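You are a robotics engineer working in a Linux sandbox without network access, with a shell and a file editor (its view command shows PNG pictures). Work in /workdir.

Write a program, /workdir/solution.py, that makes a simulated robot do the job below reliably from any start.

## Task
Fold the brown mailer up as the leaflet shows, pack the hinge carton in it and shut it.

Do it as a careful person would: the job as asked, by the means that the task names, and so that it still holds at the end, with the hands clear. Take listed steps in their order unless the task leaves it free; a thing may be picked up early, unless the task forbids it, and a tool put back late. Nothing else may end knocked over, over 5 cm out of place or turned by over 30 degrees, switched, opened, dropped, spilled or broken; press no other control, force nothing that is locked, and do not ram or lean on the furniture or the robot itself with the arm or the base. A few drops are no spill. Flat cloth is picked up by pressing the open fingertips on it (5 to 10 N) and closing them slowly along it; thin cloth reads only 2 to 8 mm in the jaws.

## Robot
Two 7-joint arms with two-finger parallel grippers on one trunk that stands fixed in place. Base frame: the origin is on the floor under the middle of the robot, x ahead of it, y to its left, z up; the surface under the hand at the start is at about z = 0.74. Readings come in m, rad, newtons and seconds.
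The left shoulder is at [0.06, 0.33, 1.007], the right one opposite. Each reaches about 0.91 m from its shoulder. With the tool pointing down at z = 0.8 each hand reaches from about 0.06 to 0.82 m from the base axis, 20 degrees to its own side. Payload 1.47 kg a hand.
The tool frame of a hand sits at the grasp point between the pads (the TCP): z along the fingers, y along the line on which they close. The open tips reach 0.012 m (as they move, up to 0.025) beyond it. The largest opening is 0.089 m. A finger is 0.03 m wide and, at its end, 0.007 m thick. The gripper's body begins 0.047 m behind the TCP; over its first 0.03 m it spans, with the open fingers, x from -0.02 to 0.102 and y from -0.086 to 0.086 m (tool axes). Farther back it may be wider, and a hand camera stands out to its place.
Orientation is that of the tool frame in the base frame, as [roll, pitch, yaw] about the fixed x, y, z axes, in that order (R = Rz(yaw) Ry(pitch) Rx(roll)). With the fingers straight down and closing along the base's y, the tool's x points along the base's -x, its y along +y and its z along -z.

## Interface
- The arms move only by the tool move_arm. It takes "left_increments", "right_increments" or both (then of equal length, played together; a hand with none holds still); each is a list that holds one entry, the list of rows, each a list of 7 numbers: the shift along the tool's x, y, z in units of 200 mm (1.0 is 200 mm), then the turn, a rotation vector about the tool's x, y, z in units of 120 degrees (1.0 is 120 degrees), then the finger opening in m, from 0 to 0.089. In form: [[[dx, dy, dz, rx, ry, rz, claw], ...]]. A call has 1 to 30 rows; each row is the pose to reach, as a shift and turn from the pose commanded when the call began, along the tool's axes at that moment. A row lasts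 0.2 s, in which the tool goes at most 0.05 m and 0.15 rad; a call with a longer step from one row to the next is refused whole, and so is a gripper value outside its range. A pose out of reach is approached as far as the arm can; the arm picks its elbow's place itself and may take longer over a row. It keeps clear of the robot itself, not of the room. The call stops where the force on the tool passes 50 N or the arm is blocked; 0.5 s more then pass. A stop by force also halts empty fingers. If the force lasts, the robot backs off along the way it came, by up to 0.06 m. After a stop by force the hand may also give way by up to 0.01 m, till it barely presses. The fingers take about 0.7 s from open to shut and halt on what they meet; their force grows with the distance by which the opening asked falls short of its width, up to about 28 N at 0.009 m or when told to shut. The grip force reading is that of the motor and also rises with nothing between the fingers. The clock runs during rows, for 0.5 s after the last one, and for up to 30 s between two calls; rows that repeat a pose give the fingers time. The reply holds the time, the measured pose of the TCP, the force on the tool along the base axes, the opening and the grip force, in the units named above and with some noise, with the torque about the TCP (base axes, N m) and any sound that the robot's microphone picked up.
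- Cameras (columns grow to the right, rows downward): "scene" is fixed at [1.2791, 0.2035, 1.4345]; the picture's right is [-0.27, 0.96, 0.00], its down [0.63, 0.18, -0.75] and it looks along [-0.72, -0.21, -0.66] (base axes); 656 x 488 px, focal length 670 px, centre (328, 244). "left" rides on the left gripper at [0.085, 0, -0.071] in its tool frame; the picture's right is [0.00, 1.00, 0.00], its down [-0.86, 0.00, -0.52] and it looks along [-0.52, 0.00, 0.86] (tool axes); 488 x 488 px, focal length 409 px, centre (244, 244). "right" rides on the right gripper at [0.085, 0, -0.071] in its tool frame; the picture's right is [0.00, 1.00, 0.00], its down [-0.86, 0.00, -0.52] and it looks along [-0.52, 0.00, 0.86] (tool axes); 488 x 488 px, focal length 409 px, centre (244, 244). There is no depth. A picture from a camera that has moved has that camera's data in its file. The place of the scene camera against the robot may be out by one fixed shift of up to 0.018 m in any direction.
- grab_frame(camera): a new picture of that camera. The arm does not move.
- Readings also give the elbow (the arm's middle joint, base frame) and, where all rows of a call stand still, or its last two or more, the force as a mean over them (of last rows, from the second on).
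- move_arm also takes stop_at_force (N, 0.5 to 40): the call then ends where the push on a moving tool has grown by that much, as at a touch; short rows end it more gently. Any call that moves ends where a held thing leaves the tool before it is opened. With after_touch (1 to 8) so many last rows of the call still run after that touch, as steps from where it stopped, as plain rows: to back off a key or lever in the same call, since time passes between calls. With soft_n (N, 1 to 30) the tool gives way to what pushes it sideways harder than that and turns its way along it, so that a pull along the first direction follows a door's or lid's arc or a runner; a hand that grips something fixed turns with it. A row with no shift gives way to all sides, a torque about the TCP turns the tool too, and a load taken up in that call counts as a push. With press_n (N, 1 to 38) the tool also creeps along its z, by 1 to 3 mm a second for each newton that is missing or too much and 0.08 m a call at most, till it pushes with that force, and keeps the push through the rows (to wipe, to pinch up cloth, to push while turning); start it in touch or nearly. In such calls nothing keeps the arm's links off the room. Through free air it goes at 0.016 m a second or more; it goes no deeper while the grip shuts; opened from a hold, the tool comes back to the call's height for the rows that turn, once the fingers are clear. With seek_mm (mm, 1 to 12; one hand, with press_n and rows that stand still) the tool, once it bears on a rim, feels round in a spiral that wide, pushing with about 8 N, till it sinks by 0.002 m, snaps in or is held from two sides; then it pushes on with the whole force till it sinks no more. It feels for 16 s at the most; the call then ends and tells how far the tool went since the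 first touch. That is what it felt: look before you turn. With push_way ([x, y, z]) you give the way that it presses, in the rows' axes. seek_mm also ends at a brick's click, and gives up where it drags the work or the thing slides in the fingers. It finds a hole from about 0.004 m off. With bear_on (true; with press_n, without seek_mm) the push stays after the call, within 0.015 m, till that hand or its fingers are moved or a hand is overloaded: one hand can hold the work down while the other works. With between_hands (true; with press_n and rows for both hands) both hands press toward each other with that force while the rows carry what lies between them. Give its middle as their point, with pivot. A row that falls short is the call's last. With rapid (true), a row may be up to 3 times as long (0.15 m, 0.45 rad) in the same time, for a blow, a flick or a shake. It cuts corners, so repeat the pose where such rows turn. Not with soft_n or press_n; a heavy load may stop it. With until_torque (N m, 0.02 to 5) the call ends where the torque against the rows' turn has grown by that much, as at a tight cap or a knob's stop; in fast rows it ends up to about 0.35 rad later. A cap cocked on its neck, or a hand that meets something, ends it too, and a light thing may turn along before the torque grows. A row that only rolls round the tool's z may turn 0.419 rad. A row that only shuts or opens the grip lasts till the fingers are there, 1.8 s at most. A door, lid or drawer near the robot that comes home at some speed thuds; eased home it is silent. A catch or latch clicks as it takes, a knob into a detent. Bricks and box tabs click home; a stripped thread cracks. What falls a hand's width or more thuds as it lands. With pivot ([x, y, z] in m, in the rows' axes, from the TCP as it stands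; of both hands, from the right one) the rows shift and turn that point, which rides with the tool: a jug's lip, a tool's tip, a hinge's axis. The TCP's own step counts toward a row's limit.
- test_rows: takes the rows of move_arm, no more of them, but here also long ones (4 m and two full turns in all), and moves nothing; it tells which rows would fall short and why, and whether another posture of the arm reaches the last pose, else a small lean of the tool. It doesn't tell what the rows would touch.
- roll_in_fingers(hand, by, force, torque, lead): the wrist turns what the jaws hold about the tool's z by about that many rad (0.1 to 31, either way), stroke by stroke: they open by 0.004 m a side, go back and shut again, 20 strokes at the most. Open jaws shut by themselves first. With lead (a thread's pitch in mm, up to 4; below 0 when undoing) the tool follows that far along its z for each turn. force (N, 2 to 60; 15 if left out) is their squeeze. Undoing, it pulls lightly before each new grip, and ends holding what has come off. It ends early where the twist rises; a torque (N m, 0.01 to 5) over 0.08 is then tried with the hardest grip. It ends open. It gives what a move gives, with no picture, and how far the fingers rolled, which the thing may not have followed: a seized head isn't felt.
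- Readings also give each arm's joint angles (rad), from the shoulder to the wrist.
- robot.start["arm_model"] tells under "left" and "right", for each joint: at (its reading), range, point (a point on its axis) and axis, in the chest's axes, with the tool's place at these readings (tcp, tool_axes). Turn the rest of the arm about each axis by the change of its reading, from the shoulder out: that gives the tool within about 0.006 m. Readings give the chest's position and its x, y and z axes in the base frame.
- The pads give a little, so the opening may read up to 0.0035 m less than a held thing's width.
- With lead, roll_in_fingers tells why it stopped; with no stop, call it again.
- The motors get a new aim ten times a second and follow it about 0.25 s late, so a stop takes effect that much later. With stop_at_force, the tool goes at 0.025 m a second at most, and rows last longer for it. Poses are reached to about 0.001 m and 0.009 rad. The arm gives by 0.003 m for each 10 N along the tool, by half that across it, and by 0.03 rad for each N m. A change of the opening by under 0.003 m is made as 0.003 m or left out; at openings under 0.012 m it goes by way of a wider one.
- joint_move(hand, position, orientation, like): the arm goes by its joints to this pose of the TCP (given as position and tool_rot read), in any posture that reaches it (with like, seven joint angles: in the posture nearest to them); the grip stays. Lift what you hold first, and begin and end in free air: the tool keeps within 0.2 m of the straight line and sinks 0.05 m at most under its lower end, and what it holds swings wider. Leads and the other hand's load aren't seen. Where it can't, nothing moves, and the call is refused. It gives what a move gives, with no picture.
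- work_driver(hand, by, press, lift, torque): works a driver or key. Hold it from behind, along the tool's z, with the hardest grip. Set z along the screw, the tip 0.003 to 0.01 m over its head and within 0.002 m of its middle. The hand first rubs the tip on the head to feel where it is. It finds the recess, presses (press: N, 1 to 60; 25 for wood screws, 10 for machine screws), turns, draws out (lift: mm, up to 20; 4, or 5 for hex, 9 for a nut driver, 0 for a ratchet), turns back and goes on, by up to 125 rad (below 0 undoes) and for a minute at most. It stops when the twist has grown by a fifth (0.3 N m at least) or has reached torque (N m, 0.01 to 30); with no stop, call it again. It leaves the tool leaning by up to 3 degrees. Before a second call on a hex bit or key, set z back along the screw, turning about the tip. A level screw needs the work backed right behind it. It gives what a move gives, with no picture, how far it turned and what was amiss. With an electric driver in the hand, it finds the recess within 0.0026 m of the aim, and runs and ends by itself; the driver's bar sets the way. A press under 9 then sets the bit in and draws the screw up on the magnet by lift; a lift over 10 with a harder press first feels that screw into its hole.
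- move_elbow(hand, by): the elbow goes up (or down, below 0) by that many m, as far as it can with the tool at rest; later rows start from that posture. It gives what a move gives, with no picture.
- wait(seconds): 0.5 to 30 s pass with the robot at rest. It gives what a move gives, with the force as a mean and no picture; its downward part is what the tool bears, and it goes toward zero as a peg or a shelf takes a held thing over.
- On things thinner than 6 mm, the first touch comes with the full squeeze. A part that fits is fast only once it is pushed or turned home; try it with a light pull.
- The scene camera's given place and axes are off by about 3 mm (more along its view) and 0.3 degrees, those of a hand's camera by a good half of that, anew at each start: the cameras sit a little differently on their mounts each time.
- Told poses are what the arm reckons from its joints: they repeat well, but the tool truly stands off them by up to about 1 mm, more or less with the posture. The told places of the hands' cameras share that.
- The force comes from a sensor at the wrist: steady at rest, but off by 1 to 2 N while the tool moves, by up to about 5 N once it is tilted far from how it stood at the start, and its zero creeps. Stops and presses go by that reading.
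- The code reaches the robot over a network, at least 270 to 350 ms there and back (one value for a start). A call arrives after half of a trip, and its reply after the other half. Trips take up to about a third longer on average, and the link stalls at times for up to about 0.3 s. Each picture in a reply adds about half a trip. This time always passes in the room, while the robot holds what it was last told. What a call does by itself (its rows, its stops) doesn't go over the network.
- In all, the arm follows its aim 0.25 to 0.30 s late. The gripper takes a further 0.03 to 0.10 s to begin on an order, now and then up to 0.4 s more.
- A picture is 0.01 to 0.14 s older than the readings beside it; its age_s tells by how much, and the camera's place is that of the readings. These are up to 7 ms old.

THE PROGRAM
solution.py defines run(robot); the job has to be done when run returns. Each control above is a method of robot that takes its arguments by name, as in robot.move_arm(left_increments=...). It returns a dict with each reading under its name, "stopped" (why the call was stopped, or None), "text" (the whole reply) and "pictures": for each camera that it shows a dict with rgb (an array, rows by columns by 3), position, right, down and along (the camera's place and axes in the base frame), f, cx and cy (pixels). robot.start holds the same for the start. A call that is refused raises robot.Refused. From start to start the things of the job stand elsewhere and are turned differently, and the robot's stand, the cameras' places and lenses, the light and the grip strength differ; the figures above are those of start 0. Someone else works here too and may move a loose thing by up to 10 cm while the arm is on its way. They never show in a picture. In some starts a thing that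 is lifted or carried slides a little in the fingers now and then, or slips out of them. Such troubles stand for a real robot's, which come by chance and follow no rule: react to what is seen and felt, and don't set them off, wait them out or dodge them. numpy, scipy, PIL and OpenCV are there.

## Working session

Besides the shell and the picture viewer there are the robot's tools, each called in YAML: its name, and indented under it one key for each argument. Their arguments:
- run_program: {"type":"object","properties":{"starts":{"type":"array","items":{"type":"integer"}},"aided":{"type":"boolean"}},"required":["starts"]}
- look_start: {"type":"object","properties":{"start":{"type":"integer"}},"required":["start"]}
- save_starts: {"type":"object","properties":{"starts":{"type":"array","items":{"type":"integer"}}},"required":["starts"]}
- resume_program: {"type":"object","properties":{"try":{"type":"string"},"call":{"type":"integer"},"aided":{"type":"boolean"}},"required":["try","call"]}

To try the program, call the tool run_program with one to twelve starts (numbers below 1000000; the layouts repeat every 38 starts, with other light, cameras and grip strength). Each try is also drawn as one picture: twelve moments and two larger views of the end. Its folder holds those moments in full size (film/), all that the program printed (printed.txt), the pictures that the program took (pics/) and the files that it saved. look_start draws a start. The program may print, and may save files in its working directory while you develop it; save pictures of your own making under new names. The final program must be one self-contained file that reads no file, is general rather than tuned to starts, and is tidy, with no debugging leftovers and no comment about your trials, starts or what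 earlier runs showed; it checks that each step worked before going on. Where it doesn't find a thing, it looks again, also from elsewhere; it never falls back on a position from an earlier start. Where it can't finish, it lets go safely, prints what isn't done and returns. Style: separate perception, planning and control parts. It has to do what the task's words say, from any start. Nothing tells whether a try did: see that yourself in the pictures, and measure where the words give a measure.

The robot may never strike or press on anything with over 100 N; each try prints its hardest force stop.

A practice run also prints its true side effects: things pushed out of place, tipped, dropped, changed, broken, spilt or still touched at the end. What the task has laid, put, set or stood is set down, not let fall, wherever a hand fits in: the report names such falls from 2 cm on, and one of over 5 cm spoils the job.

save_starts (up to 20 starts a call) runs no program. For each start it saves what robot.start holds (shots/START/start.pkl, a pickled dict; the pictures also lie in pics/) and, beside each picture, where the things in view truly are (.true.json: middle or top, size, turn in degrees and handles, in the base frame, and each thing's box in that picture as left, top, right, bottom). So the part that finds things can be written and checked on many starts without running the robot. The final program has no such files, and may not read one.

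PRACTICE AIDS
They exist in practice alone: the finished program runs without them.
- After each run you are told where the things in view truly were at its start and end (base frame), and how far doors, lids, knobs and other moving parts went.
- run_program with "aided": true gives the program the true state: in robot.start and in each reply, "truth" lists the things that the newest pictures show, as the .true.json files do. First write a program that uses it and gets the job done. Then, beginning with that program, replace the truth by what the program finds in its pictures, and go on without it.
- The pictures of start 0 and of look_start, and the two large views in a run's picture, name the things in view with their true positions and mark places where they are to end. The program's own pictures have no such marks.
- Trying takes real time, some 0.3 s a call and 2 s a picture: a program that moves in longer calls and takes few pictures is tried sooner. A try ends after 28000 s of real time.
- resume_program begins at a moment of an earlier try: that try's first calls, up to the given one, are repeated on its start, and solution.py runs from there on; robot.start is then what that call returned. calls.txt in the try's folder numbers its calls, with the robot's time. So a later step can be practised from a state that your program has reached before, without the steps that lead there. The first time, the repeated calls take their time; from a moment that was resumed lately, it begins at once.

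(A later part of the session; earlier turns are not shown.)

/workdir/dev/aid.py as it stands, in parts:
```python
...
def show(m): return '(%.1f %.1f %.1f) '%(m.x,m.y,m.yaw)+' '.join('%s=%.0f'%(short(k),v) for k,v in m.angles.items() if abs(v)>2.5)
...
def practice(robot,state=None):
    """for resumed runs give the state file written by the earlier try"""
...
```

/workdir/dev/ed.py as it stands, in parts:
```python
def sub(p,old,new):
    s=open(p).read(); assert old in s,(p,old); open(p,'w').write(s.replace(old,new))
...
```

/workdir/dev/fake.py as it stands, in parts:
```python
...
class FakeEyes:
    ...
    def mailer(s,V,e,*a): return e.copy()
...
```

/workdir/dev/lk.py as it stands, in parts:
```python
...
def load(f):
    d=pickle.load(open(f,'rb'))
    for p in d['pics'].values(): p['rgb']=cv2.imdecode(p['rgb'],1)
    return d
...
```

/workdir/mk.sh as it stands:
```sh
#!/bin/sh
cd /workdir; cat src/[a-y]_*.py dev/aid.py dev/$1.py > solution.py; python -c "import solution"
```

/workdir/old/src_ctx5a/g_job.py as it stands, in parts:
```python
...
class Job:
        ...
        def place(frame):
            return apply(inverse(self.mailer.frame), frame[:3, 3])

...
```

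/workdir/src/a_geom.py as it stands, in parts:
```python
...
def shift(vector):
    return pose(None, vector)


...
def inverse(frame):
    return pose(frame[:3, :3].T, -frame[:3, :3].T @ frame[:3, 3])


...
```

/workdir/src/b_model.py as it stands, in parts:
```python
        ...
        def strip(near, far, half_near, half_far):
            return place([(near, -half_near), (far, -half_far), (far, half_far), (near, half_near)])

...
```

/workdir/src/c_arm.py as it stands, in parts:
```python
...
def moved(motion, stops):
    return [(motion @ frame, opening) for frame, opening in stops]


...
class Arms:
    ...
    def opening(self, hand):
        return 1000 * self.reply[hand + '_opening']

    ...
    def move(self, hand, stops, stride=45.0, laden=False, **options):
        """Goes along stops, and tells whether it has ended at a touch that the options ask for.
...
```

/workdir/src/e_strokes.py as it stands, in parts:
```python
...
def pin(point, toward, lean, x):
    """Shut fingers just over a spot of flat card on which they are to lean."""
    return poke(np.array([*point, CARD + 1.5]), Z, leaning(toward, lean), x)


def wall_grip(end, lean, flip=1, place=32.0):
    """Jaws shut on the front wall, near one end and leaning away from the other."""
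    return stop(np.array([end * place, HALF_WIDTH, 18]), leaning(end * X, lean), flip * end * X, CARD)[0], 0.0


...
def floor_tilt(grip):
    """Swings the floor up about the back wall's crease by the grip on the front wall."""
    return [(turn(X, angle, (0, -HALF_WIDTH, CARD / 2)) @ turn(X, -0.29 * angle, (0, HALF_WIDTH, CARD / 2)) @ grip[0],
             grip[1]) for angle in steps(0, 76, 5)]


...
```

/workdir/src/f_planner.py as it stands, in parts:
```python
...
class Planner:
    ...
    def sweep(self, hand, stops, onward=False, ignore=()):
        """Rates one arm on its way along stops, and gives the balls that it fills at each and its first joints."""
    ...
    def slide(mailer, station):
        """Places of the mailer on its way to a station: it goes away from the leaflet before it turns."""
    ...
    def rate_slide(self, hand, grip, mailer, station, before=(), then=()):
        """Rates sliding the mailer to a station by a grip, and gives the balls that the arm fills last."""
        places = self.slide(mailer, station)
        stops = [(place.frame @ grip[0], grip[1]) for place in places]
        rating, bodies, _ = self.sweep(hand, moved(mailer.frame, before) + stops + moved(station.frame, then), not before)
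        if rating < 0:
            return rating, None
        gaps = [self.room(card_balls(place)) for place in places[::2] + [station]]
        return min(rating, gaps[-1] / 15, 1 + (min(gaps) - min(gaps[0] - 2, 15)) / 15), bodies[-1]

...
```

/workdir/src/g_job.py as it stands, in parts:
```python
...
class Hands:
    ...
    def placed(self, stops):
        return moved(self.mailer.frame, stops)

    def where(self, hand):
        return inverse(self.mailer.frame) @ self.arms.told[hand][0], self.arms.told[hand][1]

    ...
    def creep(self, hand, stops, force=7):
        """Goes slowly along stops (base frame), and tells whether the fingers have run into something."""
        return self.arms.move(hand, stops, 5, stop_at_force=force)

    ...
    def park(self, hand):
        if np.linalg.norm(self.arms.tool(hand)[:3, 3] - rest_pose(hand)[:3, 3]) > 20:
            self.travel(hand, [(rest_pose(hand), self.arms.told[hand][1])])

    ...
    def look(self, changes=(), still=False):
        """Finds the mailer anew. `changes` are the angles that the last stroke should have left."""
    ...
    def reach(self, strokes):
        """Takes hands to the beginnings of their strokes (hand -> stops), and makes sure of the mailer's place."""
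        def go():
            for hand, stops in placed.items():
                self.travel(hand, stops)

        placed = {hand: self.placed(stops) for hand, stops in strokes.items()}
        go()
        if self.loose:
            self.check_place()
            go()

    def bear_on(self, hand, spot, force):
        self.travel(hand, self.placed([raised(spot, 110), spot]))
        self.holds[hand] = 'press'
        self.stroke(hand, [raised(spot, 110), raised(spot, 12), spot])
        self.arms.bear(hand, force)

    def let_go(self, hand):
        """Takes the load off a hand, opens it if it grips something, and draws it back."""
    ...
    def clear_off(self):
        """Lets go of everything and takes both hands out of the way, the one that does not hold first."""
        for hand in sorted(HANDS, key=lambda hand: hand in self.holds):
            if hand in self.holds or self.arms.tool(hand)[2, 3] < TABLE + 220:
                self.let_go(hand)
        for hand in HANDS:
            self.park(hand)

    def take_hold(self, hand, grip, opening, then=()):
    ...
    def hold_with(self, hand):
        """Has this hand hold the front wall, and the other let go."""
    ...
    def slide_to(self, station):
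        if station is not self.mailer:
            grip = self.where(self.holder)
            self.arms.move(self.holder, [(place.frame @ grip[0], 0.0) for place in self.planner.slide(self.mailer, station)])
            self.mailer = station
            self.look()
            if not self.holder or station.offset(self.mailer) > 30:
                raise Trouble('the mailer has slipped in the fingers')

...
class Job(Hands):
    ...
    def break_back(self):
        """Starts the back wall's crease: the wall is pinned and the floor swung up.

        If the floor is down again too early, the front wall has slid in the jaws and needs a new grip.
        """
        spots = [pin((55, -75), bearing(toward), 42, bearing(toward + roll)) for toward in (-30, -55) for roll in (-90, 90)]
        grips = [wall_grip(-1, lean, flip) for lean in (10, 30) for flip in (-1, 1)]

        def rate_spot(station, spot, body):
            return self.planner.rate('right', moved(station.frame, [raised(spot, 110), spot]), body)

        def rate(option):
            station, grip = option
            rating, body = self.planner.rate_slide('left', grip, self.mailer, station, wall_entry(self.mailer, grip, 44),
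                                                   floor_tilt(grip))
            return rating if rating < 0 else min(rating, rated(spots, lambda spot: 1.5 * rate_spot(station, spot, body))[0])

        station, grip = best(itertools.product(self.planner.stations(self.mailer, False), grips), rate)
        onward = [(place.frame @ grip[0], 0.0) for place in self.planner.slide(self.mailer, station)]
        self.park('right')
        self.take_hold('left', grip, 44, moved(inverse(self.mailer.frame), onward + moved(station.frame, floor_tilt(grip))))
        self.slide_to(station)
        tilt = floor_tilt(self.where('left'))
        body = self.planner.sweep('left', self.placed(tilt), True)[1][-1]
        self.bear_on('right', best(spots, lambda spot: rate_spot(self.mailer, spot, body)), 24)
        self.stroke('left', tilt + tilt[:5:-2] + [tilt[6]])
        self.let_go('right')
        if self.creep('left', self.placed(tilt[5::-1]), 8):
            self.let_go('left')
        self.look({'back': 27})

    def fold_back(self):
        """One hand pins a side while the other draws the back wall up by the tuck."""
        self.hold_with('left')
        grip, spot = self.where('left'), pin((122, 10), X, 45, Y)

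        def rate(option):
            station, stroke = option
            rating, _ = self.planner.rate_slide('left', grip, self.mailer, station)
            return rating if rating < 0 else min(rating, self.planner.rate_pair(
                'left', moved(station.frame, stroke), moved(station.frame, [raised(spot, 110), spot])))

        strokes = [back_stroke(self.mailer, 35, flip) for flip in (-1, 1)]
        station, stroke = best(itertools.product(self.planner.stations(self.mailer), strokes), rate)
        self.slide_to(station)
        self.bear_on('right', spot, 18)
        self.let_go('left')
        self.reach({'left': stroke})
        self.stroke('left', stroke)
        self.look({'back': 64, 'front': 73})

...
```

```bash
cd /workdir && cat dev/aid.py; cat dev/fake.py; cat dev/ed.py; sed -n 1,80p runs/056_start71/calls.txt | cut -c1-160
```

```text
# ---------------- practice helpers
import pickle, json, time, traceback
np.set_printoptions(precision=1,suppress=True,linewidth=200)
TN={'front wall':'front','back wall':'back','lid':'lid','tuck flap':'tuck'}
for e_,w_ in ((1,'left'),(-1,'right')):
    for a_,b_ in (('front ear','front ear'),('back ear','back ear'),('outer wall','outer'),('wall top','top'),('inner wall','inner'),('lid wing','wing')): TN[w_+' '+a_]=(b_,e_)
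def short(n): return n if isinstance(n,str) else ''.join(w[0] for w in n[0].split())+('+' if n[1]>0 else '-')
def show(m): return '(%.1f %.1f %.1f) '%(m.x,m.y,m.yaw)+' '.join('%s=%.0f'%(short(k),v) for k,v in m.angles.items() if abs(v)>2.5)
def from_truth(things,old=None):
    T={t['name'].replace('brown mailer ',''):t for t in things}
    m=old.copy() if old else Mailer(0,0,0)
    for k,t in T.items():
        if k in TN: m.angles[TN[k]]=t['now']
    m.tilt=None
    if 'brown mailer' in T:
        t=T['brown mailer']; m.x,m.y,m.yaw=t['centre'][0]*1000,t['centre'][1]*1000,wrap(t['yaw']+180); m.tilt=t['tilt']
    m.T=T
    return m
def true_things(T):
    l=T.get('mailer leaflet',{'centre':[0.65,-0.154,0.873],'yaw':180}); c=T.get('hinge carton')
    out={'leaflet':leaflet_at(l['centre'][0]*1e3,l['centre'][1]*1e3+95,wrap(l['yaw'],180))}
    if c: out['carton']=Block(shift(np.array(c['centre'])*1e3)@turn(Z,c['yaw']),CARTON)
    return out
def first_truth(n):
    th=[]
    for c in ('scene','left','right'):
        d=json.load(open(f'/workdir/shots/{n%38}/pics/000_{c}.true.json')); th+=d if isinstance(d,list) else d.get('things',d)
    return th
class LoudEyes(Eyes):
    """the real eyes; logs them against the truth, if there is any, and keeps the pictures"""
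    k=0; tag=''; true=None
    def views(s,names=CAMERAS):
        a=s.arms; a.truths=[]; a.pics={}; V=Eyes.views(s,names); pics={}
        for c,p in a.pics.items():
            p=dict(p); p['rgb']=cv2.imencode('.jpg',p['rgb'],[1,97,cv2.IMWRITE_JPEG_SAMPLING_FACTOR,0x111111])[1]; pics[c]=p
        s.rec=dict(pics=pics,truth=a.truths,tag=s.tag,bodies={h:a.body(h) for h in HANDS},tools={h:a.tool(h) for h in HANDS},joints={h:a.joints(h) for h in HANDS},openings={h:a.opening(h) for h in HANDS},errors=s.errors,doubts=s.doubts,leaflet=s.leaflet_state)
        s.k+=1; s.dump(); s.true=from_truth(a.truths,s.true); s.things=getattr(s,'things',{})|(true_things(s.true.T) if 'hinge carton' in s.true.T else {}); return V
    def dump(s,**info): pickle.dump(s.rec|info,open('look%02d.pkl'%(s.k-1),'wb'))
    def diff(s,m):
        t=s.true; d=apply(inverse(t.frame),m.frame[:3,3]); return 'err %.1f %.1f %.1f'%(d[0],d[1],wrap(m.yaw-t.yaw)) if t.x else ''
    def refined(s,*a):
        r=Eyes.refined(s,*a); s.last='%.0f/%.2f/%.1f'%r[1:]; return r
    def calibrate(s,b,V):
        m=Eyes.calibrate(s,b,V); print('  calibrated',len(V),s.diff(m),s.errors,show(m)); return m
    def rim(s,V):
        r=Eyes.rim(s,V); print('  rim %.0f foot %.0f'%(r,s.leaflet_state[1])); return r
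    def blank(s,V,near=None):
        m=Eyes.blank(s,V,near); print('  blank%d'%(s.k-1),m and s.diff(m),s.last); return m
    def mailer(s,V,e,changed,held):
        s.dump(expected=(e.x,e.y,e.yaw,e.angles),changed=list(changed),held=held); m=Eyes.mailer(s,V,e,changed,held); t=s.true
        if not m: print('  see%d NONE'%(s.k-1),s.last); return m
        print('  see%d t=%.0f'%(s.k-1,s.arms.reply['clock']),s.diff(m),s.last,' '.join('%s=%.0f'%(short(k),v)+('(%.0f)'%t.angles[k] if t.x else '') for k,v in m.angles.items() if k in changed or abs(v-e.angles[k])>4 or (t.x and abs(v-t.angles[k])>6)),'(%.0f %.0f %.0f)'%(m.x,m.y,m.yaw),'TILT %s'%t.tilt if t.tilt else ''); return m
    def carton(s,V,m):
        s.dump(carton=(m.x,m.y,m.yaw,m.angles)); c=Eyes.carton(s,V,m); t=s.things.get('carton'); f=lambda c:c and (c.frame[:3,3],round(heading(c.frame[:3,0])))
        print('  carton%d'%(s.k-1),f(c),'true',f(t)); return c
class LoudArms(Arms):
    job=None; loud=False
    def picture(s,c):
        r=s.call(s.robot.grab_frame,camera=c); s.truths+=r.get('truth',[]); s.pics[c]=r['pictures'][c]
        if 'heard' in r: print('   HEARD in picture',r['heard'])
        return s.pics[c]
    def st(s,h):
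        m=s.job.mailer; I=inverse(m.frame); T=s.tool(h); g=s.opening(h); txt=s.reply['text']; extra=''
        if 'heard' in s.reply: extra+=' HEARD '+str(s.reply['heard'])
        for w in ('short',):
            if w in txt: extra+=' ['+txt[max(0,txt.find(w)-40):txt.find(w)+40].replace('\n',' ')+']'
        return '%s%s F%s g%.1f'%(h[0],apply(I@T,(0,0,finger_reach(g))),I[:3,:3]@s.force(h),g)+('/%.0fN'%s.reply[h+'_finger_force'] if 5<g<50 else '')+(' STOP '+s.reply['stopped'][:80] if s.reply['stopped'] else '')+extra
    def play(s,h,rows,**o):
        k=s.kinematics[h]; tr=k.follow(s.joints(h),[f for f,_ in thinned([s.told[h]]+rows)])
        r=Arms.play(s,h,rows,**o)
        if tr is not None and not r and s.job.mailer:
            dv=np.linalg.norm(k.forward(tr[-1])[1][3]-k.forward(s.joints(h))[1][3]); g=s.job.planner.room(s.body(h),('carton',))
            if dv>25 or g<12: print('   ELBOW off %.0f room %.0f'%(dv,g),h,np.round(10*tr[-1]),np.round(10*s.joints(h)))
        if s.job.mailer and (s.loud or r or 'short' in s.reply['text'] or 'heard' in s.reply):
            d=''
            if 'truth' in s.reply:
                a=s.now(); ch={k:v for k,v in a.angles.items() if abs(v-s.last.get(k,0))>1.5}; s.last|=ch
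                d='box %s %.0f t%s '%(apply(inverse(s.job.mailer.frame),a.frame[:3,3])[:2],wrap(a.yaw-s.job.mailer.yaw),a.tilt)+' '.join('%s=%.0f'%(short(k),v) for k,v in ch.items())
            print('   %.0f'%s.reply['clock'],s.st(h),d)
        return r
    last={}
    seen=None
    def now(s):
        s.seen=from_truth(s.reply.get('truth',[]),s.seen or s.job.mailer); return s.seen
def chunks(job,hand,stops,n):
    for a in range(0,len(stops),n): job.stroke(hand,stops[a:a+n])
_rated=rated
def rated(options,rate):
    import sys
    r=_rated(options,rate); f=sys._getframe(1)
    if f.f_code.co_name=='best' and r[0]<0.9: print('   (%s rates %.2f)'%(f.f_back.f_code.co_name,r[0]))
    return r
def go(job,first=0,last=99):
    for k,(name,step,done) in enumerate(job.steps()):
        if first<=k<=last:
            keep(job,k); job.eyes.tag='%d %s'%(k,name); print('--',k,name,'t=%.0f'%job.arms.reply['clock']); job.carry_out(name,step,done)
def practice(robot,state=None):
    """for resumed runs give the state file written by the earlier try"""
    arms=LoudArms(robot) if state is None else None
    if state:
        d=pickle.load(open(state,'rb')); robot.start['arm_model']=d['model']; arms=LoudArms(robot)
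    job=Job(arms,LoudEyes(arms)); arms.job=job
    if state:
        arms.told=d['told']; job.mailer=Mailer(*d['mailer']); job.holds=d['holds']; arms.clicks=d.get('clicks',2); job.eyes.worked=d.get('worked',set()); job.pressed=d['pressed']; job.planner.things={k:Block(*v) for k,v in d['things'].items()}
        job.eyes.errors,job.eyes.doubts,job.eyes.leaflet_state=d['eyes']; job.planner.rim=d['rim']
    else: job.survey()
    return job
def keep(job,k):
    m=job.mailer; e=job.eyes
    pickle.dump(dict(model=job.arms.robot.start['arm_model'],told=job.arms.told,mailer=(m.x,m.y,m.yaw,m.angles),holds=job.holds,clicks=job.arms.clicks,worked=e.worked,pressed=job.pressed,things={k:(v.frame,2*v.half) for k,v in job.planner.things.items()},eyes=(e.errors,e.doubts,e.leaflet_state),rim=job.planner.rim,clock=job.arms.reply['clock']),open('state%02d.pkl'%k,'wb'))
"""offline dry run: a robot that goes exactly where it is told; the mailer does what is expected"""
import sys,glob; sys.path.insert(0,'/workdir')
exec(''.join(open(f).read() for f in sorted(glob.glob('/workdir/src/[a-y]_*.py'))+['/workdir/dev/aid.py']))
class FakeRobot:
    Refused=KeyboardInterrupt
    def __init__(s,n):
        s.start=pickle.load(open('/workdir/shots/%d/start.pkl'%n,'rb')); s.n=n
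        s.k={h:Kinematics(s.start,h) for h in HANDS}; s.q={h:np.array(s.start[h+'_joint angles']) for h in HANDS}
        s.T={h:s.k[h].forward(s.q[h])[0] for h in HANDS}; s.g={h:88. for h in HANDS}; s.t=0; s.bad=[]; s.jumps=0; s.job=None
    def reply(s):
        r=dict(clock=s.t,stopped=None,text='',heard='click')
        for h in HANDS:
            names={f.name for f in traceback.extract_stack()}
            r[h+'_position']=s.T[h][:3,3]/1e3; r[h+'_tool_rot']=Rotation.from_matrix(s.T[h][:3,:3]).as_euler('xyz'); r[h+'_joint angles']=s.q[h]
            r[h+'_opening']=max(s.g[h],50 if 'grip_carton' in names or s.job.holds.get(h)=='carton' else 9 if 'pinch_side' in names else 2.5)/1e3
            r[h+'_contact_force']=np.array([0,0,20.*(s.job.holds.get(h)=='press')])
        return r
    def move_arm(s,**k):
        for h in HANDS:
            if h+'_increments' in k:
                T0=s.T[h]; rows=k[h+'_increments'][0]
                for r in rows:
                    s.T[h]=T0@pose(Rotation.from_rotvec(np.radians(120*np.array(r[3:6]))).as_matrix(),200*np.array(r[:3])); s.g[h]=r[6]*1e3
                    s.q[h],e=s.k[h].solve(s.T[h],s.q[h])
                    if e>1: s.bad.append((h,round(e),[f.name for f in traceback.extract_stack()][-6:-3]))
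        s.t+=0.2*len(rows)+0.9; return s.reply()
    def joint_move(s,hand,position,orientation,like):
        s.T[hand]=pose(Rotation.from_euler('xyz',orientation).as_matrix(),np.array(position)*1e3); s.q[hand]=np.array(like); s.t+=2.2; s.jumps+=1; return s.reply()
class FakeEyes:
    def __init__(s,n): s.m=from_truth(first_truth(n)); s.c=true_things(s.m.T)['carton']
    def views(s,names=CAMERAS): return list(names)
    def leaflet(s,V): return true_things(s.m.T)['leaflet']
    def blank(s,V,near=None): return s.m
    def calibrate(s,b,V): return b
    def rim(s,V): return 50*round((s.leaflet(V).frame[1,3]+82+385+10)/50)-10
    def mailer(s,V,e,*a): return e.copy()
    def carton(s,V,m): return s.c
LOG=[]
def rated(options,rate):
    r=_rated(options,rate); f=sys._getframe(1)
    if f.f_code.co_name=='best' and r[0]<0.65: LOG.append('%s:%.2f'%(f.f_back.f_code.co_name,r[0]))
    return r
def fake(n):
    r=FakeRobot(n); a=Arms(r); e=FakeEyes(n); j=Job(a,e); r.job=j
    j.feel_edge=lambda hand,stop_at,way,reach,force:(j.stroke(hand,[stop_at(reach)]),(reach,force/1.8))[1]; a.bear=lambda *x:None
    j.feel_height=lambda hand,stop_at,level:(j.stroke(hand,[stop_at(level)]),level)[1]
    P=j.planner; drag,put,dc=P.drag,j.put_in,j.drag_carton
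    def d2(c,m):
        h,st=drag(c,m); d=st[1][0][:3,3]-st[0][0][:3,3]; e.next=Block(shift(0.9*d)@c.frame,CARTON)
        LOG.append('drag %s lean %.0f %s'%(h[0],np.degrees(np.arccos(-st[0][0][2,2])),d[:2].round())); return h,st
    def b2(c): dc(c); e.c=e.next
    def p2(*x): put(*x); e.c=carton_at(j.mailer.x,j.mailer.y,j.mailer.yaw,3)
    P.drag,j.put_in,j.drag_carton=d2,p2,b2
    LOG.clear(); j.survey(); print('survey t=%.0f'%r.t,LOG,r.bad,end=' '); return j,r
def dry(n):
    j,r=fake(n); out=[]; t=time.time(); last=None
    for k,(name,step,done) in enumerate(j.steps()):
        LOG.clear()
        try:
            step()
            if not done(): raise Trouble("not done")
        except Trouble as e: out.append('%d FAILS %s %s'%(k,e,LOG)); break
        p=(round(j.mailer.x),round(j.mailer.y),round(j.mailer.yaw))
        if LOG or r.bad or p!=last: out.append('%d%s%s%s'%(k,p if p!=last else '',LOG or '',r.bad[:1] or '')); r.bad=[]; last=p
    print(n,'t=%.0f jumps %d cpu %.0f'%(r.t,r.jumps,time.time()-t),' '.join(out),flush=True)
if __name__=='__main__':
    for n in sys.argv[1:]: dry(int(n))
def sub(p,old,new):
    s=open(p).read(); assert old in s,(p,old); open(p,'w').write(s.replace(old,new))
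def between(p,a,b,new):
    s=open(p).read(); i=s.index(a); j=s.index(b,i) if b else len(s); open(p,'w').write(s[:i]+new+s[j:])
1 1.6 s move_arm
2 3.0 s move_arm
3 3.3 s grab_frame
4 3.8 s grab_frame
5 4.2 s grab_frame
6 9.2 s joint_move
7 12.4 s joint_move
8 12.7 s grab_frame
9 13.1 s grab_frame
10 17.9 s joint_move
11 18.2 s grab_frame
12 18.6 s grab_frame
13 22.6 s joint_move
14 24.8 s joint_move
15 25.0 s grab_frame
16 25.5 s grab_frame
17 30.2 s joint_move
18 30.5 s grab_frame
19 31.0 s grab_frame
20 36.1 s joint_move
21 37.8 s move_arm
22 40.0 s joint_move
23 41.7 s move_arm
24 44.7 s joint_move
25 45.0 s grab_frame
26 45.5 s grab_frame
27 46.0 s grab_frame
28 48.3 s move_arm
29 49.8 s move_arm
30 51.0 s move_arm
31 52.1 s move_arm
32 54.3 s move_arm
33 55.7 s move_arm
34 57.0 s move_arm
35 58.6 s move_arm
36 60.1 s move_arm
37 61.1 s move_arm
38 62.2 s move_arm
39 68.0 s move_arm
40 74.9 s move_arm
41 78.9 s move_arm
42 81.2 s move_arm
43 83.7 s move_arm
44 87.6 s joint_move
45 89.3 s move_arm
46 91.3 s joint_move
47 91.6 s grab_frame
48 92.0 s grab_frame
49 92.5 s grab_frame
50 96.5 s joint_move
51 98.0 s move_arm
52 101.7 s joint_move
53 102.0 s grab_frame
54 102.5 s grab_frame
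55 103.0 s grab_frame
56 104.8 s move_arm
57 107.7 s move_arm
58 115.0 s move_arm
59 118.0 s move_arm
60 121.4 s joint_move
61 121.7 s grab_frame
62 122.2 s grab_frame
63 122.7 s grab_frame
64 124.9 s move_arm
65 128.6 s joint_move
66 130.4 s move_arm
67 131.9 s move_arm
68 133.0 s move_arm
69 136.3 s move_arm
70 140.2 s move_arm
71 142.4 s move_arm
72 144.8 s move_arm
73 147.5 s move_arm
74 149.2 s move_arm
75 153.5 s joint_move
76 155.2 s move_arm
77 159.0 s joint_move
78 159.2 s grab_frame
79 159.7 s grab_frame
80 160.2 s grab_frame
```

```bash
cd /workdir && cp -r src old/src_ctx11 && cat > /tmp/e.py <<'EOF'
import sys; sys.path.insert(0,'dev')
from ed import *
g='src/g_job.py'
sub(g,"""        If the floor is down again too early, the front wall has slid in the jaws and needs a new grip.
""","""        If the front wall has slid in the jaws, the mailer may rock onto its lid, so it is pinned for a new grip.
""")
sub(g,"""        onward = [(place.frame @ grip[0], 0.0) for place in self.planner.slide(self.mailer, station)]
        self.park('right')
        self.take_hold('left', grip, 44, moved(inverse(self.mailer.frame), onward + moved(station.frame, floor_tilt(grip))))
        self.slide_to(station)
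""","""        if self.loose:
            self.park('right')
        if not self.holder:
            onward = slid(grip, self.planner.slide(self.mailer, station)) + moved(station.frame, floor_tilt(grip))
            self.take_hold('left', grip, 44, moved(inverse(self.mailer.frame), onward))
        self.hold_with('left')
        self.slide_to(station)
""")
sub(g,"""        if self.creep('left', self.placed(tilt[5::-1]), 8):
            self.let_go('left')
        self.look({'back': 27})
""","""        if self.creep('left', self.placed(tilt[5::-1]), 8) or self.arms.opening('left') < 0.3:
            self.let_go('left')
            self.bear_on('right', side_pin(), 18)
        self.look({'back': 27})
""")
sub(g,"grip, spot = self.where('left'), pin((122, 10), X, 45, Y)","grip, spot = self.where('left'), side_pin()")
sub(g,"""            grip = self.where(self.holder)
            self.arms.move(self.holder, [(place.frame @ grip[0], 0.0) for place in self.planner.slide(self.mailer, station)])
""","""            self.arms.move(self.holder, slid(self.where(self.holder), self.planner.slide(self.mailer, station)))
""")
sub('src/f_planner.py',"""        stops = [(place.frame @ grip[0], grip[1]) for place in places]
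        rating, bodies, _ = self.sweep(hand, moved(mailer.frame, before) + stops + moved(station.frame, then), not before)
""","""        stops = moved(mailer.frame, before) + slid(grip, places) + moved(station.frame, then)
        rating, bodies, _ = self.sweep(hand, stops, not before)
""")
sub('src/e_strokes.py',"""def wall_grip(""","""def side_pin():
    return pin((122, 10), X, 45, Y)


def slid(grip, places):
    \"\"\"The stops of a hand that takes the mailer along these places (base frame).\"\"\"
    return [(place.frame @ grip[0], grip[1]) for place in places]


def wall_grip(""")
EOF
python /tmp/e.py && cat > dev/e20.py <<'EOF'
def run(robot):
    import contextlib
    variant=int(abs(robot.start['left_position'][0])*1e4)%4
    cut=(8,12,17,21)[variant]
    with open('log.txt','w',buffering=1) as f, contextlib.redirect_stdout(f):
        j=practice(robot); j.arms.loud=True
        stroke=j.stroke; done=[]
        def slipping(hand,stops,**o):
            import sys
            if sys._getframe(1).f_code.co_name=='break_back' and not done:
                done.append(1); stroke(hand,stops[:cut]); T=stops[cut-1][0]
                print('SLIP at',cut)
                stroke(hand,[(T,20.)]*2+[(T@shift(-60*Z),20.)]+[(T@shift(-60*Z),0.)]*3); stops=stops[cut:]
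            stroke(hand,stops,**o)
        j.stroke=slipping
        try: go(j,0,2); end='DONE '+show(j.mailer)
        except Trouble as e: end='GAVE UP %s'%e
        j.clear_off()
    print(cut,end,[l.strip()[:110] for l in open('log.txt') if l.startswith('Trouble')])
EOF
./mk.sh e20; python - <<'EOF'
import pickle
for n in range(12): print(n,int(abs(pickle.load(open(f'/workdir/shots/{n}/start.pkl','rb'))['left_position'][0])*1e4)%4,end='; ')
EOF
OMP_NUM_THREADS=1 python dev/fake.py 3
```

```text
0 0; 1 3; 2 1; 3 3; 4 2; 5 0; 6 2; 7 2; 8 3; 9 1; 10 1; 11 2; survey t=16 [] [] 3 t=565 jumps 72 cpu 9 0(590, -43, -10) 1(480, -13, -90) 3(520, -13, -105) 18(480, -13, -90)['drag r lean 30 [-67. 111.]', 'drag l lean 30 [-45.  75.]']
```

run_program:
  starts: [0,2,4,1,71]
  aided: true

```text
start 0: the program ran to its end; ended at 262 s after 128 calls; force stops 0; side effects: none; picture: runs/057_start0/film.png
truly, at the start (base frame, m): brown mailer middle [0.587, 0.049, 0.741], turned 176.0 degrees; hinge carton middle [0.891, -0.143, 0.753], turned -122.0 degrees; brown mailer inside top [0.587, 0.045, 0.743], turned 176.0 degrees; mailer leaflet middle [0.55, -0.304, 0.873], turned 180.0 degrees; brown mailer tuck flap middle [0.57, -0.175, 0.741], turned to -0.0 degrees (shut 90.0, open 0.0); brown mailer lid middle [0.575, -0.103, 0.741], turned to -0.0 degrees (shut 90.0, open 0.0); brown mailer left lid wing middle [0.67, -0.112, 0.741], turned to 0.0 degrees (shut 90.0, open 0.0); brown mailer right lid wing middle [0.48, -0.097, 0.741], turned to 0.0 degrees (shut 90.0, open 0.0); brown mailer right front ear middle [0.486, 0.132, 0.741], turned to -0.0 degrees (shut 90.0, open 0.0); brown mailer right inner wall middle [0.417, 0.062, 0.741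], turned to 0.0 degrees (shut 90.0, open 0.0); brown mailer right wall top middle [0.445, 0.06, 0.741], turned to -0.0 degrees (shut 90.0, open 0.0); brown mailer right outer wall middle [0.474, 0.058, 0.741], turned to -0.0 degrees (shut 90.0, open 0.0); brown mailer back wall middle [0.581, -0.028, 0.741], turned to -0.0 degrees (shut 90.0, open 0.0); brown mailer front wall middle [0.593, 0.125, 0.741], turned to 0.0 degrees (shut 90.0, open 0.0); brown mailer left back ear middle [0.688, -0.035, 0.741], turned to 0.0 degrees (shut 90.0, open 0.0); brown mailer right back ear middle [0.475, -0.018, 0.741], turned to 0.0 degrees (shut 90.0, open 0.0)
truly, at the end (base frame, m): brown mailer middle [0.479, 0.096, 0.742], turned 90.0 degrees; hinge carton middle [0.891, -0.143, 0.753], turned -122.0 degrees; brown mailer inside top [0.475, 0.096, 0.743], turned 90.0 degrees; brown mailer right lid wing middle [0.383, 0.191, 0.833], turned to 0.1 degrees (shut 90.0, open 0.0); mailer leaflet middle [0.55, -0.304, 0.873], turned 180.0 degrees; brown mailer tuck flap middle [0.354, 0.096, 0.898], turned to 1.5 degrees (shut 90.0, open 0.0); brown mailer right back ear middle [0.416, 0.203, 0.763], turned to -1.3 degrees (shut 90.0, open 0.0); brown mailer right inner wall middle [0.478, 0.267, 0.741], turned to -0.0 degrees (shut 90.0, open 0.0); brown mailer lid middle [0.384, 0.096, 0.833], turned to 1.2 degrees (shut 90.0, open 0.0); brown mailer right wall top middle [0.478, 0.239, 0.741], turned to -0.0 degrees (shut 90.0, open 0.0); brown mailer right front ear middle [0.537, 0.204, 0.764], turned to -0.5 degrees (shut 90.0, open 0.0); brown mailer right outer wall middle [0.478, 0.21, 0.741], turned to -0.3 degrees (shut 90.0, open 0.0); brown mailer back wall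 middle [0.416, 0.096, 0.765], turned to 63.8 degrees (shut 90.0, open 0.0)
truly, parts that move: brown mailer tuck flap turns from 90 (shut) to 0 (open) degrees: -0 at the start, -0 to 1.8 on the way, 1.5 at the end; brown mailer lid turns from 90 (shut) to 0 (open) degrees: -0 at the start, -0.1 to 6.3 on the way, 1.2 at the end; brown mailer left lid wing turns from 90 (shut) to 0 (open) degrees: 0 at the start, 0 to 0.7 on the way, 0.7 at the end; brown mailer right lid wing turns from 90 (shut) to 0 (open) degrees: 0 at the start, 0 to 0.1 on the way, 0.1 at the end; brown mailer right front ear turns from 90 (shut) to 0 (open) degrees: -0 at the start, -0.5 to -0 on the way, -0.5 at the end; brown mailer right inner wall turns from 90 (shut) to 0 (open) degrees: 0 at the start, 0 to 0 on the way, -0 at the end; brown mailer right wall top turns from 90 (shut) to 0 (open) degrees: -0 at the start, -0 to -0 on the way, -0 at the end; brown mailer right outer wall turns from 90 (shut) to 0 (open) degrees: -0 at the start, -0.3 to 0.6 on the way, -0.3 at the end
8 DONE (479.3 95.9 -89.6) front=73 back=64 []

start 2: the program ran to its end; ended at 228 s after 111 calls; force stops 0; side effects: none; picture: runs/057_start2/film.png
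truly, at the start (base frame, m): brown mailer middle [0.612, 0.033, 0.741], turned 174.0 degrees; hinge carton middle [0.872, -0.114, 0.753], turned -47.0 degrees; brown mailer inside top [0.612, 0.029, 0.743], turned 174.0 degrees; brown mailer right front ear middle [0.513, 0.119, 0.741], turned to -0.0 degrees (shut 90.0, open 0.0); brown mailer right inner wall middle [0.442, 0.05, 0.741], turned to 0.0 degrees (shut 90.0, open 0.0); brown mailer right wall top middle [0.47, 0.047, 0.741], turned to -0.0 degrees (shut 90.0, open 0.0); brown mailer right outer wall middle [0.499, 0.044, 0.741], turned to -0.0 degrees (shut 90.0, open 0.0); brown mailer front wall middle [0.62, 0.109, 0.741], turned to 0.0 degrees (shut 90.0, open 0.0); brown mailer right back ear middle [0.498, -0.031, 0.741], turned to 0.0 degrees (shut 90.0, open 0.0); brown mailer right lid wing middle [0.502, -0.11, 0.741], turned to 0.0 degrees (shut 90.0, open 0.0); mailer leaflet middle [0.6, -0.354, 0.873], turned 180.0 degrees; brown mailer tuck flap middle [0.589, -0.19, 0.741], turned to -0.0 degrees (shut 90.0, open 0.0); brown mailer lid middle [0.597, -0.119, 0.741], turned to -0.0 degrees (shut 90.0, open 0.0); brown mailer back wall middle [0.604, -0.044, 0.741], turned to -0.0 degrees (shut 90.0, open 0.0); brown mailer left front ear middle [0.726, 0.098, 0.741], turned to -0.0 degrees (shut 90.0, open 0.0); brown mailer left lid wing middle [0.691, -0.129, 0.741], turned to 0.0 degrees (shut 90.0, open 0.0)
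truly, at the end (base frame, m): brown mailer middle [0.498, 0.039, 0.742], turned 87.0 degrees; hinge carton middle [0.872, -0.114, 0.753], turned -47.0 degrees; brown mailer inside top [0.494, 0.039, 0.743], turned 87.0 degrees; mailer leaflet middle [0.6, -0.354, 0.873], turned 180.0 degrees; brown mailer right lid wing middle [0.414, 0.138, 0.836], turned to 0.1 degrees (shut 90.0, open 0.0); brown mailer tuck flap middle [0.384, 0.045, 0.902], turned to 1.5 degrees (shut 90.0, open 0.0); brown mailer right back ear middle [0.442, 0.149, 0.764], turned to -1.2 degrees (shut 90.0, open 0.0); brown mailer right inner wall middle [0.507, 0.21, 0.741], turned to -0.0 degrees (shut 90.0, open 0.0); brown mailer left lid wing middle [0.404, -0.052, 0.836], turned to 0.8 degrees (shut 90.0, open 0.0); brown mailer right wall top middle [0.505, 0.182, 0.741], turned to -0.0 degrees (shut 90.0, open 0.0); brown mailer lid middle [0.409, 0.043, 0.835], turned to 1.2 degrees (shut 90.0, open 0.0); brown mailer right outer wall middle [0.504, 0.153, 0.741], turned to -0.1 degrees (shut 90.0, open 0.0); brown mailer right front ear middle [0.563, 0.143, 0.764], turned to -0.5 degrees (shut 90.0, open 0.0)
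truly, parts that move: brown mailer right front ear turns from 90 (shut) to 0 (open) degrees: -0 at the start, -0.6 to -0 on the way, -0.5 at the end; brown mailer right inner wall turns from 90 (shut) to 0 (open) degrees: 0 at the start, 0 to 0 on the way, -0 at the end; brown mailer right wall top turns from 90 (shut) to 0 (open) degrees: -0 at the start, -0 to -0 on the way, -0 at the end; brown mailer right outer wall turns from 90 (shut) to 0 (open) degrees: -0 at the start, -0.1 to 0.8 on the way, -0.1 at the end; brown mailer front wall turns from 90 (shut) to 0 (open) degrees: 0 at the start, 0 to 133.3 on the way, 71.9 at the end; brown mailer right back ear turns from 90 (shut) to 0 (open) degrees: 0 at the start, -1.2 to 0.2 on the way, -1.2 at the end; brown mailer right lid wing turns from 90 (shut) to 0 (open) degrees: 0 at the start, 0 to 0.1 on the way, 0.1 at the end; brown mailer tuck flap turns from 90 (shut) to 0 (open) degrees: -0 at the start, -0 to 2.9 on the way, 1.5 at the end
12 DONE (498.5 38.5 -92.8) front=73 back=67 []

start 4: the program ran to its end; ended at 235 s after 110 calls; force stops 0; side effects: none; picture: runs/057_start4/film.png
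truly, at the start (base frame, m): brown mailer middle [0.533, 0.128, 0.741], turned 178.0 degrees; hinge carton middle [0.812, 0.08, 0.753], turned 30.0 degrees; brown mailer inside top [0.533, 0.124, 0.743], turned 178.0 degrees; mailer leaflet middle [0.619, -0.233, 0.873], turned -176.0 degrees; brown mailer tuck flap middle [0.524, -0.096, 0.741], turned to -0.0 degrees (shut 90.0, open 0.0); brown mailer lid middle [0.527, -0.025, 0.741], turned to -0.0 degrees (shut 90.0, open 0.0); brown mailer right lid wing middle [0.432, -0.022, 0.741], turned to 0.0 degrees (shut 90.0, open 0.0); brown mailer left lid wing middle [0.622, -0.029, 0.741], turned to 0.0 degrees (shut 90.0, open 0.0); brown mailer back wall middle [0.53, 0.051, 0.741], turned to -0.0 degrees (shut 90.0, open 0.0); brown mailer right back ear middle [0.423, 0.057, 0.741], turned to 0.0 degrees (shut 90.0, open 0.0); brown mailer left back ear middle [0.637, 0.048, 0.741], turned to 0.0 degrees (shut 90.0, open 0.0); brown mailer right front ear middle [0.429, 0.208, 0.741], turned to -0.0 degrees (shut 90.0, open 0.0); brown mailer right wall top middle [0.391, 0.134, 0.741], turned to -0.0 degrees (shut 90.0, open 0.0); brown mailer right outer wall middle [0.419, 0.132, 0.741], turned to -0.0 degrees (shut 90.0, open 0.0); brown mailer right inner wall middle [0.363, 0.135, 0.741], turned to 0.0 degrees (shut 90.0, open 0.0); brown mailer front wall middle [0.536, 0.204, 0.741], turned to 0.0 degrees (shut 90.0, open 0.0)
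truly, at the end (base frame, m): brown mailer middle [0.495, 0.145, 0.742], turned 103.0 degrees; hinge carton middle [0.812, 0.08, 0.753], turned 30.0 degrees; brown mailer inside top [0.491, 0.144, 0.743], turned 103.0 degrees; brown mailer right lid wing middle [0.384, 0.216, 0.835], turned to 0.1 degrees (shut 90.0, open 0.0); brown mailer tuck flap middle [0.379, 0.118, 0.9], turned to 1.5 degrees (shut 90.0, open 0.0); brown mailer right back ear middle [0.41, 0.235, 0.763], turned to -1.4 degrees (shut 90.0, open 0.0); brown mailer lid middle [0.406, 0.124, 0.834], turned to 1.2 degrees (shut 90.0, open 0.0); brown mailer right inner wall middle [0.456, 0.311, 0.741], turned to -0.0 degrees (shut 90.0, open 0.0); brown mailer right wall top middle [0.462, 0.284, 0.741], turned to -0.0 degrees (shut 90.0, open 0.0); brown mailer right front ear middle [0.528, 0.263, 0.764], turned to -0.4 degrees (shut 90.0, open 0.0); mailer leaflet middle [0.619, -0.233, 0.873], turned -176.0 degrees; brown mailer right outer wall middle [0.469, 0.256, 0.741], turned to -0.1 degrees (shut 90.0, open 0.0); brown mailer back wall middle [0.435, 0.13, 0.765], turned to 66.0 degrees (shut 90.0, open 0.0); brown mailer front wall middle [0.553, 0.158, 0.766], turned to 72.3 degrees (shut 90.0, open 0.0); brown mailer left lid wing middle [0.428, 0.031, 0.835], turned to 0.7 degrees (shut 90.0, open 0.0)
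truly, parts that move: brown mailer tuck flap turns from 90 (shut) to 0 (open) degrees: -0 at the start, -0 to 2 on the way, 1.5 at the end; brown mailer lid turns from 90 (shut) to 0 (open) degrees: -0 at the start, -0.1 to 6.4 on the way, 1.2 at the end; brown mailer right lid wing turns from 90 (shut) to 0 (open) degrees: 0 at the start, 0 to 0.1 on the way, 0.1 at the end; brown mailer left lid wing turns from 90 (shut) to 0 (open) degrees: 0 at the start, 0 to 0.8 on the way, 0.7 at the end; brown mailer back wall turns from 90 (shut) to 0 (open) degrees: -0 at the start, -0 to 130.2 on the way, 66 at the end; brown mailer right back ear turns from 90 (shut) to 0 (open) degrees: 0 at the start, -1.4 to 0.1 on the way, -1.4 at the end; brown mailer left back ear turns from 90 (shut) to 0 (open) degrees: 0 at the start, -1.3 to 0.6 on the way, -1.3 at the end; brown mailer right front ear turns from 90 (shut) to 0 (open) degrees: -0 at the start, -0.4 to -0 on the way, -0.4 at the end
17 DONE (496.1 143.0 -76.6) front=73 back=66 []

start 1: the program ran to its end; ended at 241 s after 117 calls; force stops 0; side effects: none; picture: runs/057_start1/film.png
truly, at the start (base frame, m): brown mailer middle [0.656, 0.236, 0.741], turned 156.0 degrees; hinge carton middle [0.809, 0.033, 0.753], turned 6.0 degrees; brown mailer inside top [0.654, 0.233, 0.743], turned 156.0 degrees; square brown tile middle [0.51, -0.585, 0.746], turned 0.0 degrees; brown mailer right inner wall middle [0.5, 0.306, 0.741], turned to 0.0 degrees (shut 90.0, open 0.0); brown mailer right wall top middle [0.525, 0.294, 0.741], turned to -0.0 degrees (shut 90.0, open 0.0); square white tile middle [0.525, -0.67, 0.746], turned 0.0 degrees; small white tile middle [0.425, -0.61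, 0.746], turned 0.0 degrees; brown mailer right outer wall middle [0.552, 0.283, 0.741], turned to -0.0 degrees (shut 90.0, open 0.0); brown mailer right front ear middle [0.589, 0.349, 0.741], turned to -0.0 degrees (shut 90.0, open 0.0); mosaic sample middle [0.71, -0.501, 0.817], turned 0.0 degrees; short teal tile middle [0.453, -0.685, 0.746], turned 90.0 degrees; brown mailer right back ear middle [0.527, 0.211, 0.741], turned to 0.0 degrees (shut 90.0, open 0.0); square teal tile middle [0.525, -0.755, 0.746], turned 0.0 degrees; brown mailer front wall middle [0.687, 0.306, 0.741], turned to 0.0 degrees (shut 90.0, open 0.0); short brown tile middle [0.385, -0.755, 0.746], turned 90.0 degrees
truly, at the end (base frame, m): brown mailer middle [0.48, 0.238, 0.742], turned 120.0 degrees; hinge carton middle [0.809, 0.033, 0.753], turned 6.0 degrees; brown mailer inside top [0.477, 0.236, 0.743], turned 120.0 degrees; brown mailer tuck flap middle [0.376, 0.177, 0.9], turned to 1.5 degrees (shut 90.0, open 0.0); brown mailer right lid wing middle [0.352, 0.273, 0.835], turned to 0.2 degrees (shut 90.0, open 0.0); brown mailer lid middle [0.4, 0.191, 0.834], turned to 1.2 degrees (shut 90.0, open 0.0); brown mailer right front ear middle [0.478, 0.36, 0.764], turned to -0.7 degrees (shut 90.0, open 0.0); brown mailer right back ear middle [0.373, 0.299, 0.763], turned to -1.3 degrees (shut 90.0, open 0.0); brown mailer right inner wall middle [0.394, 0.385, 0.741], turned to -0.0 degrees (shut 90.0, open 0.0); brown mailer right wall top middle [0.408, 0.361, 0.741], turned to -0.0 degrees (shut 90.0, open 0.0); brown mailer right outer wall middle [0.423, 0.336, 0.742], turned to 0.0 degrees (shut 90.0, open 0.0); brown mailer front wall middle [0.532, 0.268, 0.765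], turned to 70.6 degrees (shut 90.0, open 0.0); brown mailer back wall middle [0.426, 0.206, 0.765], turned to 65.7 degrees (shut 90.0, open 0.0); brown mailer left lid wing middle [0.448, 0.109, 0.835], turned to 0.6 degrees (shut 90.0, open 0.0); mailer leaflet middle [0.6, -0.154, 0.873], turned 180.0 degrees; small white tile middle [0.425, -0.61, 0.746], turned 0.0 degrees
truly, parts that move: brown mailer right inner wall turns from 90 (shut) to 0 (open) degrees: 0 at the start, 0 to 0 on the way, -0 at the end; brown mailer right wall top turns from 90 (shut) to 0 (open) degrees: -0 at the start, -0 to -0 on the way, -0 at the end; brown mailer right outer wall turns from 90 (shut) to 0 (open) degrees: -0 at the start, -0 to 0.5 on the way, 0 at the end; brown mailer right front ear turns from 90 (shut) to 0 (open) degrees: -0 at the start, -0.8 to -0 on the way, -0.7 at the end; brown mailer right back ear turns from 90 (shut) to 0 (open) degrees: 0 at the start, -1.3 to 0.3 on the way, -1.3 at the end; brown mailer front wall turns from 90 (shut) to 0 (open) degrees: 0 at the start, 0 to 127.8 on the way, 70.6 at the end; brown mailer right lid wing turns from 90 (shut) to 0 (open) degrees: 0 at the start, 0 to 0.3 on the way, 0.2 at the end; brown mailer back wall turns from 90 (shut) to 0 (open) degrees: -0 at the start, -0 to 129.9 on the way, 65.7 at the end
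21 DONE (480.0 238.1 -59.8) front=71 back=66 []

start 71: the program ran to its end; ended at 218 s after 106 calls; force stops 0; side effects: none; picture: runs/057_start71/film.png
truly, at the start (base frame, m): brown mailer middle [0.516, -0.019, 0.741], turned 126.0 degrees; hinge carton middle [0.716, -0.169, 0.753], turned 175.0 degrees; brown mailer inside top [0.513, -0.022, 0.743], turned 126.0 degrees; mailer leaflet middle [0.55, -0.354, 0.873], turned 180.0 degrees; brown mailer right inner wall middle [0.416, 0.119, 0.741], turned to 0.0 degrees (shut 90.0, open 0.0); brown mailer right wall top middle [0.432, 0.096, 0.741], turned to -0.0 degrees (shut 90.0, open 0.0); brown mailer right outer wall middle [0.449, 0.073, 0.741], turned to -0.0 degrees (shut 90.0, open 0.0); brown mailer right front ear middle [0.515, 0.112, 0.741], turned to -0.0 degrees (shut 90.0, open 0.0); brown mailer right back ear middle [0.392, 0.023, 0.741], turned to 0.0 degrees (shut 90.0, open 0.0); brown mailer front wall middle [0.578, 0.026, 0.741], turned to 0.0 degrees (shut 90.0, open 0.0); brown mailer left lid wing middle [0.448, -0.187, 0.741], turned to 0.0 degrees (shut 90.0, open 0.0); brown mailer right lid wing middle [0.336, -0.032, 0.741], turned to 0.0 degrees (shut 90.0, open 0.0); brown mailer back wall middle [0.454, -0.065, 0.741], turned to -0.0 degrees (shut 90.0, open 0.0); brown mailer left back ear middle [0.518, -0.151, 0.741], turned to 0.0 degrees (shut 90.0, open 0.0); brown mailer tuck flap middle [0.335, -0.151, 0.741], turned to -0.0 degrees (shut 90.0, open 0.0); brown mailer lid middle [0.393, -0.109, 0.741], turned to -0.0 degrees (shut 90.0, open 0.0)
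truly, at the end (base frame, m): brown mailer middle [0.492, 0.039, 0.742], turned 89.0 degrees; hinge carton middle [0.716, -0.169, 0.753], turned 175.0 degrees; brown mailer inside top [0.488, 0.04, 0.743], turned 89.0 degrees; mailer leaflet middle [0.55, -0.354, 0.873], turned 180.0 degrees; brown mailer right lid wing middle [0.404, 0.136, 0.836], turned to 0.1 degrees (shut 90.0, open 0.0); brown mailer tuck flap middle [0.378, 0.041, 0.902], turned to 1.5 degrees (shut 90.0, open 0.0); brown mailer right inner wall middle [0.494, 0.21, 0.741], turned to -0.0 degrees (shut 90.0, open 0.0); brown mailer right back ear middle [0.432, 0.147, 0.764], turned to -1.3 degrees (shut 90.0, open 0.0); brown mailer left lid wing middle [0.402, -0.055, 0.836], turned to 0.7 degrees (shut 90.0, open 0.0); brown mailer right wall top middle [0.494, 0.182, 0.741], turned to -0.0 degrees (shut 90.0, open 0.0); brown mailer lid middle [0.403, 0.041, 0.835], turned to 1.2 degrees (shut 90.0, open 0.0); brown mailer right outer wall middle [0.494, 0.153, 0.741], turned to -0.0 degrees (shut 90.0, open 0.0); brown mailer right front ear middle [0.553, 0.146, 0.764], turned to -0.7 degrees (shut 90.0, open 0.0)
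truly, parts that move: brown mailer right inner wall turns from 90 (shut) to 0 (open) degrees: 0 at the start, 0 to 0 on the way, -0 at the end; brown mailer right wall top turns from 90 (shut) to 0 (open) degrees: -0 at the start, -0 to -0 on the way, -0 at the end; brown mailer right outer wall turns from 90 (shut) to 0 (open) degrees: -0 at the start, -0 to 0.6 on the way, -0 at the end; brown mailer right front ear turns from 90 (shut) to 0 (open) degrees: -0 at the start, -0.8 to -0 on the way, -0.7 at the end; brown mailer right back ear turns from 90 (shut) to 0 (open) degrees: 0 at the start, -1.3 to 0.1 on the way, -1.3 at the end; brown mailer front wall turns from 90 (shut) to 0 (open) degrees: 0 at the start, 0 to 132.5 on the way, 71.4 at the end; brown mailer left lid wing turns from 90 (shut) to 0 (open) degrees: 0 at the start, 0 to 0.8 on the way, 0.7 at the end; brown mailer right lid wing turns from 90 (shut) to 0 (open) degrees: 0 at the start, 0 to 0.1 on the way, 0.1 at the end
17 DONE (490.7 38.8 -90.8) front=72 back=68 []
```

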